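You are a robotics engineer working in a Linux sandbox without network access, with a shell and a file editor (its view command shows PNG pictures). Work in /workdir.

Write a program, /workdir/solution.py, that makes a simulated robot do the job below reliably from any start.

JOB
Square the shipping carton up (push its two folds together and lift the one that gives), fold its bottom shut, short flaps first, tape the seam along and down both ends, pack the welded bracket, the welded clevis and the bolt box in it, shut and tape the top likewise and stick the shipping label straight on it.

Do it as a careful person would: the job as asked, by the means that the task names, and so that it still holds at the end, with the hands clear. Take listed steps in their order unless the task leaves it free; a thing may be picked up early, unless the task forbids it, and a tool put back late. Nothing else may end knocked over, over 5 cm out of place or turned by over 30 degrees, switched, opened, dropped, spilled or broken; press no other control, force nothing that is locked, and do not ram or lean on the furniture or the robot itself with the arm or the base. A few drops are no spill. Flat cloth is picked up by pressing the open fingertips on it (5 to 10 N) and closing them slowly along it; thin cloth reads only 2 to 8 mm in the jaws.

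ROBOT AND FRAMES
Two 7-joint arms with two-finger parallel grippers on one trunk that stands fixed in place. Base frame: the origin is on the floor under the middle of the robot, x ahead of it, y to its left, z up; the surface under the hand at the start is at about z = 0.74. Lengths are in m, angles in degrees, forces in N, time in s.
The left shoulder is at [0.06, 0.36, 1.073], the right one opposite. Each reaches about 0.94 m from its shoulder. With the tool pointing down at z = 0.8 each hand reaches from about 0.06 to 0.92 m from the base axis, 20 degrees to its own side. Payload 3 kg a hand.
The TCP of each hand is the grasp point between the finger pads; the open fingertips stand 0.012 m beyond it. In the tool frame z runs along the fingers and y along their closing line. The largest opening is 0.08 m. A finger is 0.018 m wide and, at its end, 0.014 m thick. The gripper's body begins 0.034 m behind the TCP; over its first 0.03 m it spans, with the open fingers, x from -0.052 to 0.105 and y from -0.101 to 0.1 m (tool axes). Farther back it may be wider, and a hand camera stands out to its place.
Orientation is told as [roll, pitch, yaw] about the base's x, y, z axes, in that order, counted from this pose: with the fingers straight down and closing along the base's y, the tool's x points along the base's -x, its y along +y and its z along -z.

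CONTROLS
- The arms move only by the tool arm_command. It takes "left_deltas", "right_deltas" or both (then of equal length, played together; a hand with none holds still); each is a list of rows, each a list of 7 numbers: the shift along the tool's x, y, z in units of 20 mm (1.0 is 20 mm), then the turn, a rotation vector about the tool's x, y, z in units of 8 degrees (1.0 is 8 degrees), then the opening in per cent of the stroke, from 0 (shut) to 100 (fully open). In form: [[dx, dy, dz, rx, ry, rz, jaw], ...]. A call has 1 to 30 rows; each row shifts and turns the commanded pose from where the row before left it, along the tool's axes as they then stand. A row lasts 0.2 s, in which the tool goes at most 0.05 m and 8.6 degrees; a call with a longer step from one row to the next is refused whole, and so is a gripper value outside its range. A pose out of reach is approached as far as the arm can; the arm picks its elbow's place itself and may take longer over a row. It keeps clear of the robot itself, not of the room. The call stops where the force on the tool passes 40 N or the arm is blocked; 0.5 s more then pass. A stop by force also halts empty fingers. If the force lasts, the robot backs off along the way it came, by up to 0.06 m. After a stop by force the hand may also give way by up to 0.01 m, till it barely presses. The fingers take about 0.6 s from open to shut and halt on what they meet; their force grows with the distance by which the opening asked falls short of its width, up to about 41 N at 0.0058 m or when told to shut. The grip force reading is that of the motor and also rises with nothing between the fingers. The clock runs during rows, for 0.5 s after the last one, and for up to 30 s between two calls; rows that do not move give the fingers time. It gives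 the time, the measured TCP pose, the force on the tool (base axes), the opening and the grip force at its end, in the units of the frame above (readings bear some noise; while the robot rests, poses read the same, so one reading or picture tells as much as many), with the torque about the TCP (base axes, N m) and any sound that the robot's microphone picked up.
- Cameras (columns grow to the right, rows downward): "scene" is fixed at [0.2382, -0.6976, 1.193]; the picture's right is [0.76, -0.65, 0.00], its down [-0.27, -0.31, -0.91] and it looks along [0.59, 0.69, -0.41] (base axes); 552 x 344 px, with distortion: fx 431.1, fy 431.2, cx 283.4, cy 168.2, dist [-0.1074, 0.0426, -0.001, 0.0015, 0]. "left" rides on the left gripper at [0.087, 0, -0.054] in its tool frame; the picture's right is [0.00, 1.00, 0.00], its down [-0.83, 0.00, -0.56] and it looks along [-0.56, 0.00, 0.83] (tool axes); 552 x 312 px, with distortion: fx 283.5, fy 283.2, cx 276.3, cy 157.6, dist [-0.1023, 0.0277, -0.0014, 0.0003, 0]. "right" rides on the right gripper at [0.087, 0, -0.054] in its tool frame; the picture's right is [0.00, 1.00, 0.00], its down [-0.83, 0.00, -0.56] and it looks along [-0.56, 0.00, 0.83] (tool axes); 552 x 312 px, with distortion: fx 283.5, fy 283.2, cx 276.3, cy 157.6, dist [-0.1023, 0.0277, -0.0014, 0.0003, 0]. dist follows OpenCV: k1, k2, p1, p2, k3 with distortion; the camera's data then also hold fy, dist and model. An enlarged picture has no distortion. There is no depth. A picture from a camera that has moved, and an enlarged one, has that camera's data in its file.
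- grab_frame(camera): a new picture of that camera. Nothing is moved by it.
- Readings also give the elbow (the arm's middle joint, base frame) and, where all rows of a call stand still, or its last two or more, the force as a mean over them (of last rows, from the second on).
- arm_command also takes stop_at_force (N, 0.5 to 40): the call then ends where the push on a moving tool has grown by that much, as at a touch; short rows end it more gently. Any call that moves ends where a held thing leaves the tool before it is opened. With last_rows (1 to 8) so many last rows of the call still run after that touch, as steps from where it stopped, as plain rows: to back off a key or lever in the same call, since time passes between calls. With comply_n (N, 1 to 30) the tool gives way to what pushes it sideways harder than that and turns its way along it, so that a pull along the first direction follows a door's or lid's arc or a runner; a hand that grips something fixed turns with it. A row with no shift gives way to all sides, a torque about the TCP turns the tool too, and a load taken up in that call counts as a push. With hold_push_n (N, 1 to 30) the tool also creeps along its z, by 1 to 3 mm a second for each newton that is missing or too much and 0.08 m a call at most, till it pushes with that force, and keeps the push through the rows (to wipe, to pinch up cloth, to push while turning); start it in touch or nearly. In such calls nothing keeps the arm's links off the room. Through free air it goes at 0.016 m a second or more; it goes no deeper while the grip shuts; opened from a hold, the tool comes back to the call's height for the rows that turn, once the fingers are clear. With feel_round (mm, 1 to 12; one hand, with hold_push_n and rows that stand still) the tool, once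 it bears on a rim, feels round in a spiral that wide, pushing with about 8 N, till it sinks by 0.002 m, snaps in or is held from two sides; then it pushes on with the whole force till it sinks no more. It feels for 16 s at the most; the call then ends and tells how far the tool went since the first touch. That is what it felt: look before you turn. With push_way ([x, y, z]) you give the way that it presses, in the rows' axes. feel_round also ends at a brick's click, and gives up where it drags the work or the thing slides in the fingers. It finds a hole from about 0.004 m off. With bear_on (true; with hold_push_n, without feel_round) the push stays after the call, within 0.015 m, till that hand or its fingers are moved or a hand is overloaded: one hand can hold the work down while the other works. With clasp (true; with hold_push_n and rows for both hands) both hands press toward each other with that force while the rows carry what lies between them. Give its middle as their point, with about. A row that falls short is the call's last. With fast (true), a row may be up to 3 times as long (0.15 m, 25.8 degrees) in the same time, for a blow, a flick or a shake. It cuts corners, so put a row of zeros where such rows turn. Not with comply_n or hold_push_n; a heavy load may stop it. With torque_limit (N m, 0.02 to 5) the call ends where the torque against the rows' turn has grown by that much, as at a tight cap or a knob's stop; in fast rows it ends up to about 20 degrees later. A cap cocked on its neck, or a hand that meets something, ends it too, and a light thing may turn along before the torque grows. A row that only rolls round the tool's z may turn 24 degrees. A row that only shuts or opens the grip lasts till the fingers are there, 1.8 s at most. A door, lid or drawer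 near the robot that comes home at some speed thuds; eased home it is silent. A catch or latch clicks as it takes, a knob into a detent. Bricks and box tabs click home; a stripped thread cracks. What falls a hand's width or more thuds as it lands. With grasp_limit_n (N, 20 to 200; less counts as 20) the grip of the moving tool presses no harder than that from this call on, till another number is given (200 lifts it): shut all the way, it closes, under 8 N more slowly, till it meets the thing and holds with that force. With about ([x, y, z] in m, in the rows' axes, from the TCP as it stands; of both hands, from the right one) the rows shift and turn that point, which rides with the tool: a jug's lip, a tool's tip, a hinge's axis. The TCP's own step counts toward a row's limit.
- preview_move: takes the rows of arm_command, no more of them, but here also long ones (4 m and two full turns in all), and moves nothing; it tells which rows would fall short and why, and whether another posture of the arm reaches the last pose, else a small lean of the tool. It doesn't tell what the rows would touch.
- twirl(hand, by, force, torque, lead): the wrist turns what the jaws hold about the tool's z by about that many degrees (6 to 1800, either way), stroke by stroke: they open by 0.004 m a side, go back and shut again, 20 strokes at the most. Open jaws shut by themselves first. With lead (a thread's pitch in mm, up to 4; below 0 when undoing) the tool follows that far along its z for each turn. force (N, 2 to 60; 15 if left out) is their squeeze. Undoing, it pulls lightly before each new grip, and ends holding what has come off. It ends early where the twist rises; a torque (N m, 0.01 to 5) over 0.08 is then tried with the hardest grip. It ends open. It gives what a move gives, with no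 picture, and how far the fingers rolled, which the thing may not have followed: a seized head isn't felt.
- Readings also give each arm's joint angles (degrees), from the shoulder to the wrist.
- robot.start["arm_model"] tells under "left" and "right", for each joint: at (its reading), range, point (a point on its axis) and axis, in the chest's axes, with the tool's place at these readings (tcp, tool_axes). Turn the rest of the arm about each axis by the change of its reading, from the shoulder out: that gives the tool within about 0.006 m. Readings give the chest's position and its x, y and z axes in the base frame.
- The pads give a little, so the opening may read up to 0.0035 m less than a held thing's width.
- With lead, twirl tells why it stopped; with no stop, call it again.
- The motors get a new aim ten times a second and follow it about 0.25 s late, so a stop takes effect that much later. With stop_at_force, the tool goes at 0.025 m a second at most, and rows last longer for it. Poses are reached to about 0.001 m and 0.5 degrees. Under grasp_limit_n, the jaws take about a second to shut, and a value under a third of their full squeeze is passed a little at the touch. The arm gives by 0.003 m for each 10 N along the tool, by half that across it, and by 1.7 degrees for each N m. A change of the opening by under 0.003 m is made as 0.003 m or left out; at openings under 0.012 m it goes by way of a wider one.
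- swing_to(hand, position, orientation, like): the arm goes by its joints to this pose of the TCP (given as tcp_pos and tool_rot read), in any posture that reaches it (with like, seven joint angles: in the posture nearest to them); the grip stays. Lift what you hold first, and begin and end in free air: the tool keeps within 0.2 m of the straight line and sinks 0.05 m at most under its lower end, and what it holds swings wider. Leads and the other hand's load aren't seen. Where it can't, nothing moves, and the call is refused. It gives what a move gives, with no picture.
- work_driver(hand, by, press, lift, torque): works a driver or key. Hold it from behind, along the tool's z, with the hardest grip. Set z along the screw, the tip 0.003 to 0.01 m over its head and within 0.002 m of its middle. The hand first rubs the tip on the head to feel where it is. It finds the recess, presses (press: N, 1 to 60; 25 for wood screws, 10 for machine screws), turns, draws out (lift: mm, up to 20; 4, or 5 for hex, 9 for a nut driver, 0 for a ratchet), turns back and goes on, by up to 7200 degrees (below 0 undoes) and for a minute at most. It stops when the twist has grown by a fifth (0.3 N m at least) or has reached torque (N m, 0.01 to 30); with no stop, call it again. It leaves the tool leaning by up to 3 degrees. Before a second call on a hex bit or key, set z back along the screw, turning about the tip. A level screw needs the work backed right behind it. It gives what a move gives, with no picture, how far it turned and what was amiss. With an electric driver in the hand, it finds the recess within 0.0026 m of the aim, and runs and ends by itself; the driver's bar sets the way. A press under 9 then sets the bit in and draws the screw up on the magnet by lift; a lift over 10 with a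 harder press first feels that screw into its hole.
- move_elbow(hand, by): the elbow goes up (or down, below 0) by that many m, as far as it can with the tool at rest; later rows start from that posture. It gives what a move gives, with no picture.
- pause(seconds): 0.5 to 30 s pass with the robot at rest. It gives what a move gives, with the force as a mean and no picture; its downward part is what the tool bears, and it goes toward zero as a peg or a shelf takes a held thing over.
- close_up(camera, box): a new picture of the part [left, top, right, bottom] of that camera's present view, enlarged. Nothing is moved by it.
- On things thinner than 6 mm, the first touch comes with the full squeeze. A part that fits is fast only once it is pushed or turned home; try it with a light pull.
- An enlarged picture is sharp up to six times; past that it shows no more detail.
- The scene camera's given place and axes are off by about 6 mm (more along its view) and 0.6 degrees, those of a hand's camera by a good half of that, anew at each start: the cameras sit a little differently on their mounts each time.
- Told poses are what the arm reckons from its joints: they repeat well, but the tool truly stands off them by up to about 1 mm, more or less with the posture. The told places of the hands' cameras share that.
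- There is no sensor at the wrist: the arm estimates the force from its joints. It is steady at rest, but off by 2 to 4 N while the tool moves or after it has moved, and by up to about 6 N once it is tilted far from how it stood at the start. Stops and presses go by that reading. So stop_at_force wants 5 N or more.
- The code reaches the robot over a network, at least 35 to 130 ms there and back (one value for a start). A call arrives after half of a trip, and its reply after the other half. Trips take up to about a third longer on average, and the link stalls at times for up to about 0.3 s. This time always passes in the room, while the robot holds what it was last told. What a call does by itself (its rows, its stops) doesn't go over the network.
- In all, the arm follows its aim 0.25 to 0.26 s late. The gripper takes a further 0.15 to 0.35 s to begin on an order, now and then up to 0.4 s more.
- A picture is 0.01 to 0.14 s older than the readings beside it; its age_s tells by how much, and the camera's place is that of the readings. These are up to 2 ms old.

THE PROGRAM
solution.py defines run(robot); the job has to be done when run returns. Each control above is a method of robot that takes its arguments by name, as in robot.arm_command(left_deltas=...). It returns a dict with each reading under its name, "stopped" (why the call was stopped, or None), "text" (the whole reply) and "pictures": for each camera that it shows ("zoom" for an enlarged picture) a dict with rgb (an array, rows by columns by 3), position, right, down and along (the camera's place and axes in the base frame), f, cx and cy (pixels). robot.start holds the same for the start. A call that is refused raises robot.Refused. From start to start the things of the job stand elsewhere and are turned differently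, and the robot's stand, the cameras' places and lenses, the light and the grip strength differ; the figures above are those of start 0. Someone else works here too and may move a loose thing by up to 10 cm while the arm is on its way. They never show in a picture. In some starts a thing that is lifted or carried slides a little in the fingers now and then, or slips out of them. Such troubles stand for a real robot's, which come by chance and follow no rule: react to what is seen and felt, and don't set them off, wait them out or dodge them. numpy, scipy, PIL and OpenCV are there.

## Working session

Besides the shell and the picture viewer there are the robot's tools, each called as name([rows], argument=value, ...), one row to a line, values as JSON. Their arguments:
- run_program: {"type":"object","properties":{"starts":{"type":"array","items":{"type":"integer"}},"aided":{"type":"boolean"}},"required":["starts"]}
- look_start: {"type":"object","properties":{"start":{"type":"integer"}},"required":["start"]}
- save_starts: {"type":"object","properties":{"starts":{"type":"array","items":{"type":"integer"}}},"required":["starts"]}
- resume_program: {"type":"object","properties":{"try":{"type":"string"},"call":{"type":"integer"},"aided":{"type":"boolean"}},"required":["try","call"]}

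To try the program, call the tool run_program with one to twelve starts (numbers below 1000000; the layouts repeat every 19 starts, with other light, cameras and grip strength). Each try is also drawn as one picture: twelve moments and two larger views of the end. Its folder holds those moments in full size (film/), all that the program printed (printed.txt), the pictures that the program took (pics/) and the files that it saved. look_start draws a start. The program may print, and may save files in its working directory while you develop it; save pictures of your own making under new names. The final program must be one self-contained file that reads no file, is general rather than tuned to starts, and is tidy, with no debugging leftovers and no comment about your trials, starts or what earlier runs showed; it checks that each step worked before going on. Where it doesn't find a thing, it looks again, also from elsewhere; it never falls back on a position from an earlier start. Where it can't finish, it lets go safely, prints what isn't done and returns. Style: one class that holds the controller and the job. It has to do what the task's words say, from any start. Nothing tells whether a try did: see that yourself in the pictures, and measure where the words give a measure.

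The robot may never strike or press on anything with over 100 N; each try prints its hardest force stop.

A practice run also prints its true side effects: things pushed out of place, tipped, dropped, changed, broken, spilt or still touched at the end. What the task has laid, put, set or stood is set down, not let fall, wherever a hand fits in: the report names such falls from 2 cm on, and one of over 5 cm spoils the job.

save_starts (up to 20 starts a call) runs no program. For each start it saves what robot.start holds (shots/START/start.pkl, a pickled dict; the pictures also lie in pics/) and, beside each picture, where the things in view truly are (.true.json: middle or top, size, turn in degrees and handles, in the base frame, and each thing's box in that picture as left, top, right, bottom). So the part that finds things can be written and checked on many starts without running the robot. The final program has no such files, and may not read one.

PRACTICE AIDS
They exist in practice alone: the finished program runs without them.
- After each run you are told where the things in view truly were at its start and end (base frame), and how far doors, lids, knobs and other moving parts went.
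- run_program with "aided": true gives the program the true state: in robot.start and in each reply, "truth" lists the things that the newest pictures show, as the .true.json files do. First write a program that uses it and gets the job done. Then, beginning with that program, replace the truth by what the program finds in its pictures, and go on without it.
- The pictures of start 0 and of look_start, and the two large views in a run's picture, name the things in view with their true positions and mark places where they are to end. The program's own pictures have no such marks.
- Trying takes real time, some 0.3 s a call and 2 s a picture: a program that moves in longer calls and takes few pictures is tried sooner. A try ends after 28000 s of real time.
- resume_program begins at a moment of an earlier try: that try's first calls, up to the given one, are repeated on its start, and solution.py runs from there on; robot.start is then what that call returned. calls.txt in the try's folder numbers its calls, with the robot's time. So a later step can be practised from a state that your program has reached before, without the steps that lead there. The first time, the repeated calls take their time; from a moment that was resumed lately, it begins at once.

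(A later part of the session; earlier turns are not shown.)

View /workdir/out/a.png

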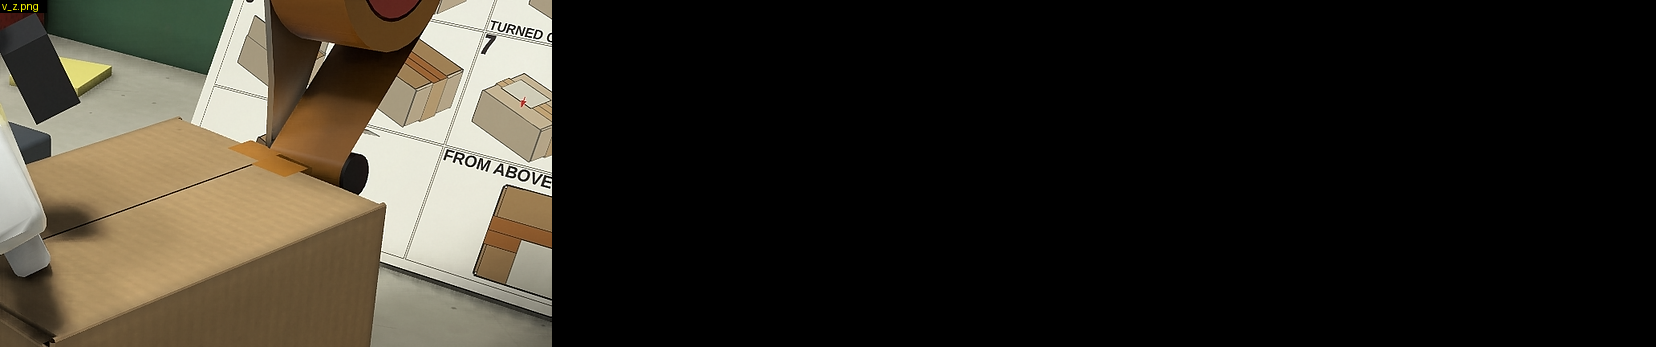

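```bash
cd /workdir; wc -l src/*
```

```text
  186 src/a_geometry.py
  128 src/b_motion.py
  197 src/c_vision.py
   97 src/d_find.py
  106 src/e_parts.py
  405 src/f_job.py
 1119 total
```

```bash
cd /workdir; cat src/a_geometry* src/b_motion*
```

```text
"""Makes up a shipping carton, packs it, seals it and labels it, with two arms and their hand cameras.

A pose is (position, rotation matrix) of a TCP in the base frame; lengths are in m, angles in degrees.
Things are found by fitting the outline of a few convex solids to a colour in the pictures.
"""
import cv2
import numpy as np
from scipy.spatial.transform import Rotation

UP = np.array([0.0, 0.0, 1.0])
SIGN = {"left": 1, "right": -1}
OTHER = {"left": "right", "right": "left"}
TOOL_DOWN = np.diag([-1.0, 1.0, -1.0])
CAMERA_PLACE = np.array([0.087, 0.0, -0.054])
CAMERA_TILT = 34.0
TABLE = 0.74

# The carton: hinge lines, board, and the height of its middle on open flaps and on its shut bottom.
LENGTH, WIDTH, FLAP, BOARD = 0.22, 0.15, 0.075, 0.0035
SHORT_HINGE, LONG_HINGE = 0.047, 0.051
ON_FLAPS, ON_BOTTOM = TABLE + 0.126, TABLE + 0.052

# The tape gun: where it is gripped (its own frame), the lean at which the handle's tail bears on the hand, so
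# that the head can't sag, and the roller and the blade from the grip (toward the tail, toward the roll).
GUN_GRIP, GUN_LEAN = np.array([-0.042, -0.017, 0.029]), 19
ROLLER, BLADE = np.array([-0.184, -0.0335]), np.array([-0.1735, -0.0085])

# The label is three stiff panels long; the feeder's place is that of the label's middle on it.
PANEL, LABEL_HEIGHT = 0.038, 0.075

# The parts: the width that is gripped, and the TCP's height for a deep grip and for one by the very top.
PARTS = {"bracket": (0.006, 0.768, 0.783), "clevis": (0.027, 0.768, 0.784), "bolt box": (0.045, 0.762, 0.777)}

# Colours as (log red/green, log blue/green) against the table's grey.
TINTS = {"card": (0.17, -0.25), "tape": (0.45, -0.72), "gun": (0.8, 0.0),
         "bracket": (-0.42, 0.52), "clevis": (0.16, -0.95), "bolt box": (-0.42, -0.28)}


def cos(degrees):
    return np.cos(np.radians(degrees))


def sin(degrees):
    return np.sin(np.radians(degrees))


def way(azimuth):
    return np.array([cos(azimuth), sin(azimuth), 0.0])


def bearing(vector):
    return np.degrees(np.arctan2(vector[1], vector[0]))


def wrap(angle, period=360.0):
    return (angle + period / 2) % period - period / 2


def turn(axis, degrees):
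    return Rotation.from_rotvec(axis * np.radians(degrees)).as_matrix()


def axes(x, z):
    return np.column_stack([x, np.cross(z, x), z])


def hand(azimuth, lean=0.0):
    """Fingers down with the camera toward azimuth; the wrist then leans toward the camera's side."""
    return turn(way(azimuth + 90), lean) @ axes(way(azimuth), -UP)


def touch(rotation, point, normal, finger=0, half_opening=0.04):
    """The pose whose fingertips (or the one finger +1 or -1) just meet a face with this outward normal."""
    x, y, _ = np.tanh(8 * rotation.T @ normal)
    tip = [-0.009 * x, finger * (half_opening + 0.007) - abs(finger) * 0.007 * y, 0.012]
    return point - rotation @ tip, rotation


def shifted(pose, vector):
    return pose[0] + vector, pose[1]


def raised(pose, height):
    return shifted(pose, UP * height)


def clasp(centre, azimuth, gap, roll, lean):
    """Both hands' poses with their fingertips gap to either side of centre, rolled about the line between them."""
    return [touch(turn(way(azimuth), roll) @ hand(azimuth + (0 if sign * lean > 0 else 180), lean),
                  centre + sign * gap * way(azimuth), sign * way(azimuth)) for sign in SIGN.values()]


def on_flap(hinge, outward, angle, radius, gap):
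    """A point gap off the outer face of a flap that is turned inward by angle, and that face's normal."""
    normal = outward * cos(angle) + UP * sin(angle)
    return hinge + radius * (UP * cos(angle) - outward * sin(angle)) + normal * (BOARD / 2 + gap), normal


def pinch(hinge, heading, pitch, short):
    """Fingers that close in an upright plane, pitched down, with their tips short of a label's first hinge."""
    along = way(heading) * cos(pitch) - UP * sin(pitch)
    return hinge - (short + 0.012) * along, axes(way(heading + 90), along)


def viewpoint(target, azimuth, tilt, distance):
    """The pose whose camera looks at target from that side, tilted that far from straight above."""
    rotation = hand(azimuth, tilt - CAMERA_TILT)
    return target + distance * (way(azimuth) * sin(tilt) + UP * cos(tilt)) - rotation @ CAMERA_PLACE, rotation


def block(xs, ys, zs):
    return np.array([(x, y, z) for x in xs for y in ys for z in zs], float)


def disc(x, y, radius, zs):
    return np.array([(x + radius * cos(a), y + radius * sin(a), z) for a in range(0, 360, 20) for z in zs])


def placed(solids, place, height=TABLE):
    """The solids put at place = (x, y, heading, ...)."""
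    rotation = turn(UP, place[2])
    return [solid @ rotation.T + [place[0], place[1], height] for solid in solids]


def carton_shape(shear, flaps, lower):
    """Walls and flaps about the carton's middle; flaps (far, left, near, right) and lower are turned inward."""
    end, side = way(0) * LENGTH / 2, way(shear) * WIDTH / 2
    corners = [end - side, end + side, side - end, -end - side, end - side]
    solids = []
    for k, (a, b) in enumerate(zip(corners, corners[1:])):
        length, hinge = np.linalg.norm(b - a), (SHORT_HINGE, LONG_HINGE)[k % 2]
        along = (b - a) / length
        out = np.cross(along, UP)
        solids.append(a + block((0, length), (0, BOARD), (-hinge, hinge)) @ [along, out, UP])
        flap = block((0.003, length - 0.003), (-BOARD / 2, BOARD / 2), (0, FLAP))
        for up, angle in ((UP, flaps[k]), (-UP, lower)):
            frame = [along, out * cos(angle) + up * sin(angle), up * cos(angle) - out * sin(angle)]
            solids.append(a + up * hinge + out * BOARD / 2 + flap @ frame)
    return solids


def lying_carton(place):
    """The carton on a long wall; place is (x, y, heading, shear), and a shear of 2 degrees is flat."""
    solids = [solid @ turn(way(0), 90).T for solid in carton_shape(place[3], (0, 0, 0, 0), 0)]
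    return placed(solids, place, TABLE + BOARD + WIDTH / 2 * sin(place[3]))


def lug(ys):
    outline = [(-0.022, 0.0045), (0.022, 0.0045)] + [(0.0137 * cos(a), 0.027 + 0.0137 * sin(a)) for a in range(20, 161, 35)]
    return np.array([(x, y, z) for x, z in outline for y in ys])


SHAPES = {
    "bracket": [block((-0.04, 0.04), (-0.025, 0.025), (0, 0.006)), block((-0.04, 0.04), (-0.003, 0.003), (0, 0.038))],
    "clevis": [block((-0.033, 0.033), (-0.024, 0.024), (0, 0.0045)), lug((-0.0135, -0.008)), lug((0.008, 0.0135))],
    "bolt box": [block((-0.035, 0.035), (-0.0225, 0.0225), (0, 0.032))],
    "gun": [np.vstack([block((-0.1515, -0.024), (-0.0272, -0.0072), (0.015, 0.0425)),
                       block((-0.1515, -0.024), (-0.0247, -0.0097), (0.0125, 0.045))]),
            disc(0.0365, 0.0095, 0.0363, (0.053, 0.055))],
    "feeder": [block((-0.0237, 0.084), (-0.0587, 0.0587), (0, 0.0715))],
    "label": [block((-1.5 * PANEL, 1.5 * PANEL), (-PANEL, PANEL), (0, 0.0003))],
}

# Boxes round the carton: lying, on its flaps, and on its bottom with the long flaps spread.
CARTON_BOUNDS = {None: [block((-0.187, 0.187), (-0.127, 0.127), (0, 0.012))],
                 ON_FLAPS: [block((-0.116, 0.116), (-0.081, 0.081), (0, 0.254))],
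                 ON_BOTTOM: [block((-0.116, 0.116), (-0.081, 0.081), (0, 0.18)), block((-0.11, 0.11), (-0.153, 0.153), (0, 0.125))]}


def hand_shape(opening):
    """Two fingers, body, camera, the box opposite the camera, and wrist, in the tool frame."""
    half = opening / 2
    fingers = [np.vstack([block((-0.009, 0.009), (s * half, s * (half + 0.014)), [0.012]),
                          block((-0.011, 0.011), (s * half, s * (half + 0.028)), [-0.034])]) for s in (1, -1)]
    return fingers + [block((-0.022, 0.022), (-0.101, 0.101), (-0.105, -0.034)),
                      block((0.07, 0.105), (-0.014, 0.014), (-0.072, -0.036)),
                      block((-0.052, -0.02), (-0.022, 0.022), (-0.08, -0.042)),
                      disc(0, 0, 0.055, (-0.26, -0.105))]


def hand_points(opening):
    """Points all over the hand, in the tool frame."""
    shares = np.linspace(0, 1, 9)[:, None, None, None]
    return np.vstack([(shares * solid[:, None] + (1 - shares) * solid).reshape(-1, 3) for solid in hand_shape(opening)[:5]])


class Packer:
    """The controller and the job."""

    def __init__(self, robot):
        self.robot = robot
        self.state = robot.start
        self.aim = {side: self.pose(side) for side in SIGN}
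        self.jaw = {side: 100.0 for side in SIGN}
        self.mount = {side: np.zeros(6) for side in SIGN}
        self.grey = {}
        self.front_edge, self.left_edge = 0.5, 0.62
        self.places = {}
        self.level = None

    # ------------------------------------------------------------------ moving

    def pose(self, side):
        rotation = Rotation.from_euler("xyz", self.state[side + "_tool_rot"], degrees=True).as_matrix()
        return np.array(self.state[side + "_tcp_pos"]), rotation @ TOOL_DOWN

    def force(self, side):
        return np.array(self.state[side + "_force"])

    def move(self, routes, step=0.045, **options):
        """Plays each hand's poses together, in rows of at most step; True if a touch that was asked for ended it."""
        rows = {side: [] for side in routes}
        for poses in zip(*routes.values()):
            legs = {}
            for side, (position, rotation) in zip(routes, poses):
                start, facing = self.aim[side]
                legs[side] = position - start, Rotation.from_matrix(facing.T @ rotation).as_rotvec(), facing
                self.aim[side] = position, rotation
            count = int(np.ceil(max(max(np.linalg.norm(shift) / step, np.linalg.norm(spin) / np.radians(8.4), 0.5)
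                                    for shift, spin, _ in legs.values()) - 1e-6))
            for side, (shift, spin, facing) in legs.items():
                for i in range(count):
                    local = (facing @ Rotation.from_rotvec(spin * i / count).as_matrix()).T @ shift
                    rows[side].append([*(local / count / 0.02).tolist(), *(np.degrees(spin) / count / 8).tolist(),
                                       float(self.jaw[side])])
        for first in range(0, max(map(len, rows.values())), 30):
            self.state = self.robot.arm_command(**{side + "_deltas": rows[side][first:first + 30] for side in rows}, **options)
            if self.state["stopped"] or "out of reach" in self.state["text"]:
                short = max(np.linalg.norm(self.pose(side)[0] - self.aim[side][0]) for side in routes)
                self.aim.update({side: self.pose(side) for side in routes})
                if self.state["stopped"] and "stop_at_force" in options:
                    return True
                if self.state["stopped"] or short > 0.01:
                    raise RuntimeError(self.state["stopped"] or "a pose is out of reach")
        return False

    def go(self, side, *poses, jaw=None, **options):
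        if jaw is not None:
            self.jaw[side] = jaw
        return self.move({side: poses}, **options)

    def go_both(self, *pairs, jaw=None, **options):
        if jaw is not None:
            self.jaw = dict.fromkeys(SIGN, jaw)
        return self.move(dict(zip(SIGN, zip(*pairs))), **options)

    def shift(self, side, vector, **options):
        return self.go(side, shifted(self.aim[side], vector), **options)

    def grip(self, side, jaw):
        self.go(side, self.aim[side], jaw=jaw)
        return self.state[side + "_width"]

    @staticmethod
    def wrist_angle(side, rotation):
        """The camera's azimuth, counted on within the range that this wrist turns through."""
        middle = 180 - 55 * SIGN[side]
        return middle + wrap(bearing(rotation[:, 0]) - middle)

    def reaches(self, side, pose, margin=0.0):
        arm = pose[0] - 0.207 * pose[1][:, 2] - [0.06, 0.36 * SIGN[side], 1.073]
        twist = self.wrist_angle(side, pose[1]) - bearing(arm) - (180 - 45 * SIGN[side])
        return np.linalg.norm(arm) < 0.785 - margin and abs(twist) < 145

    def travel(self, goals, height=1.05, **options):
        """Up to a free height, across while the wrist turns the way it can, and on to each goal."""
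        routes = {}
        for side, goal in goals.items():
            start = self.aim[side]
            first, last = (raised(pose, max(0.0, height - pose[0][2])) for pose in (start, goal))
            begin, end = self.wrist_angle(side, start[1]), self.wrist_angle(side, goal[1])
            spin = Rotation.from_matrix(turn(UP, begin - end) @ goal[1] @ start[1].T).as_rotvec()
            across = [(first[0] + (last[0] - first[0]) * t,
                       turn(UP, (end - begin) * t) @ Rotation.from_rotvec(spin * t).as_matrix() @ start[1]) for t in (0.5, 1)]
            routes[side] = [first, *across, goal]
        self.move(routes, **options)

    def rest(self, *sides):
        """Takes the hands out of the way and their elbows back up."""
        spots = {side: (np.array([0.5, 0.42 * SIGN[side], 1.07]), hand(180)) for side in sides}
        spots = {side: spot for side, spot in spots.items() if np.linalg.norm(spot[0] - self.aim[side][0]) > 0.01}
        if spots:
            self.travel(spots)
        for side in sides:
            if abs(self.state[side + "_joint angles"][2]) > 25:
                self.state = self.robot.swing_to(hand=side, position=spots[side][0].tolist(), orientation=[0.0, 0.0, 0.0],
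                                                 like=[-8.0, -15.0, 0.0, 135.0, 0.0, 60.0, -8.0])
                self.aim[side] = self.pose(side)

    def press(self, side, pose, force):
        """Sinks from a pose that is in touch till the hand presses down with about this force."""
        depth = 0.0
        for _ in range(3):
            missing = force - self.force(side)[2]
            if abs(missing) < 2:
                break
            depth = np.clip(depth + missing / 2400, -0.012, 0.014)
            self.go(side, raised(pose, -depth), step=0.003)

    def view_pose(self, side, target, azimuth, tilt, distance):
        """A viewpoint on target; where it is too far for the arm, a more slanting one from nearer the shoulder."""
        target = np.array([*target, TABLE][:3])
        toward = azimuth + wrap(bearing([0.06, 0.36 * SIGN[side]] - target[:2]) - azimuth)
        for share in np.arange(0, 1.01, 0.05):
            pose = viewpoint(target, azimuth + (toward - azimuth) * share, tilt + 35 * share, distance + 0.15 * share)
            if self.reaches(side, pose, 0.01):
                break
        return pose

    def look(self, height=1.05, **wishes):
        """Views for each hand's (target, azimuth, tilt, distance)."""
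        self.travel({side: self.view_pose(side, *wish) for side, wish in wishes.items()}, height)
        return [self.shoot(side) for side in wishes]
```

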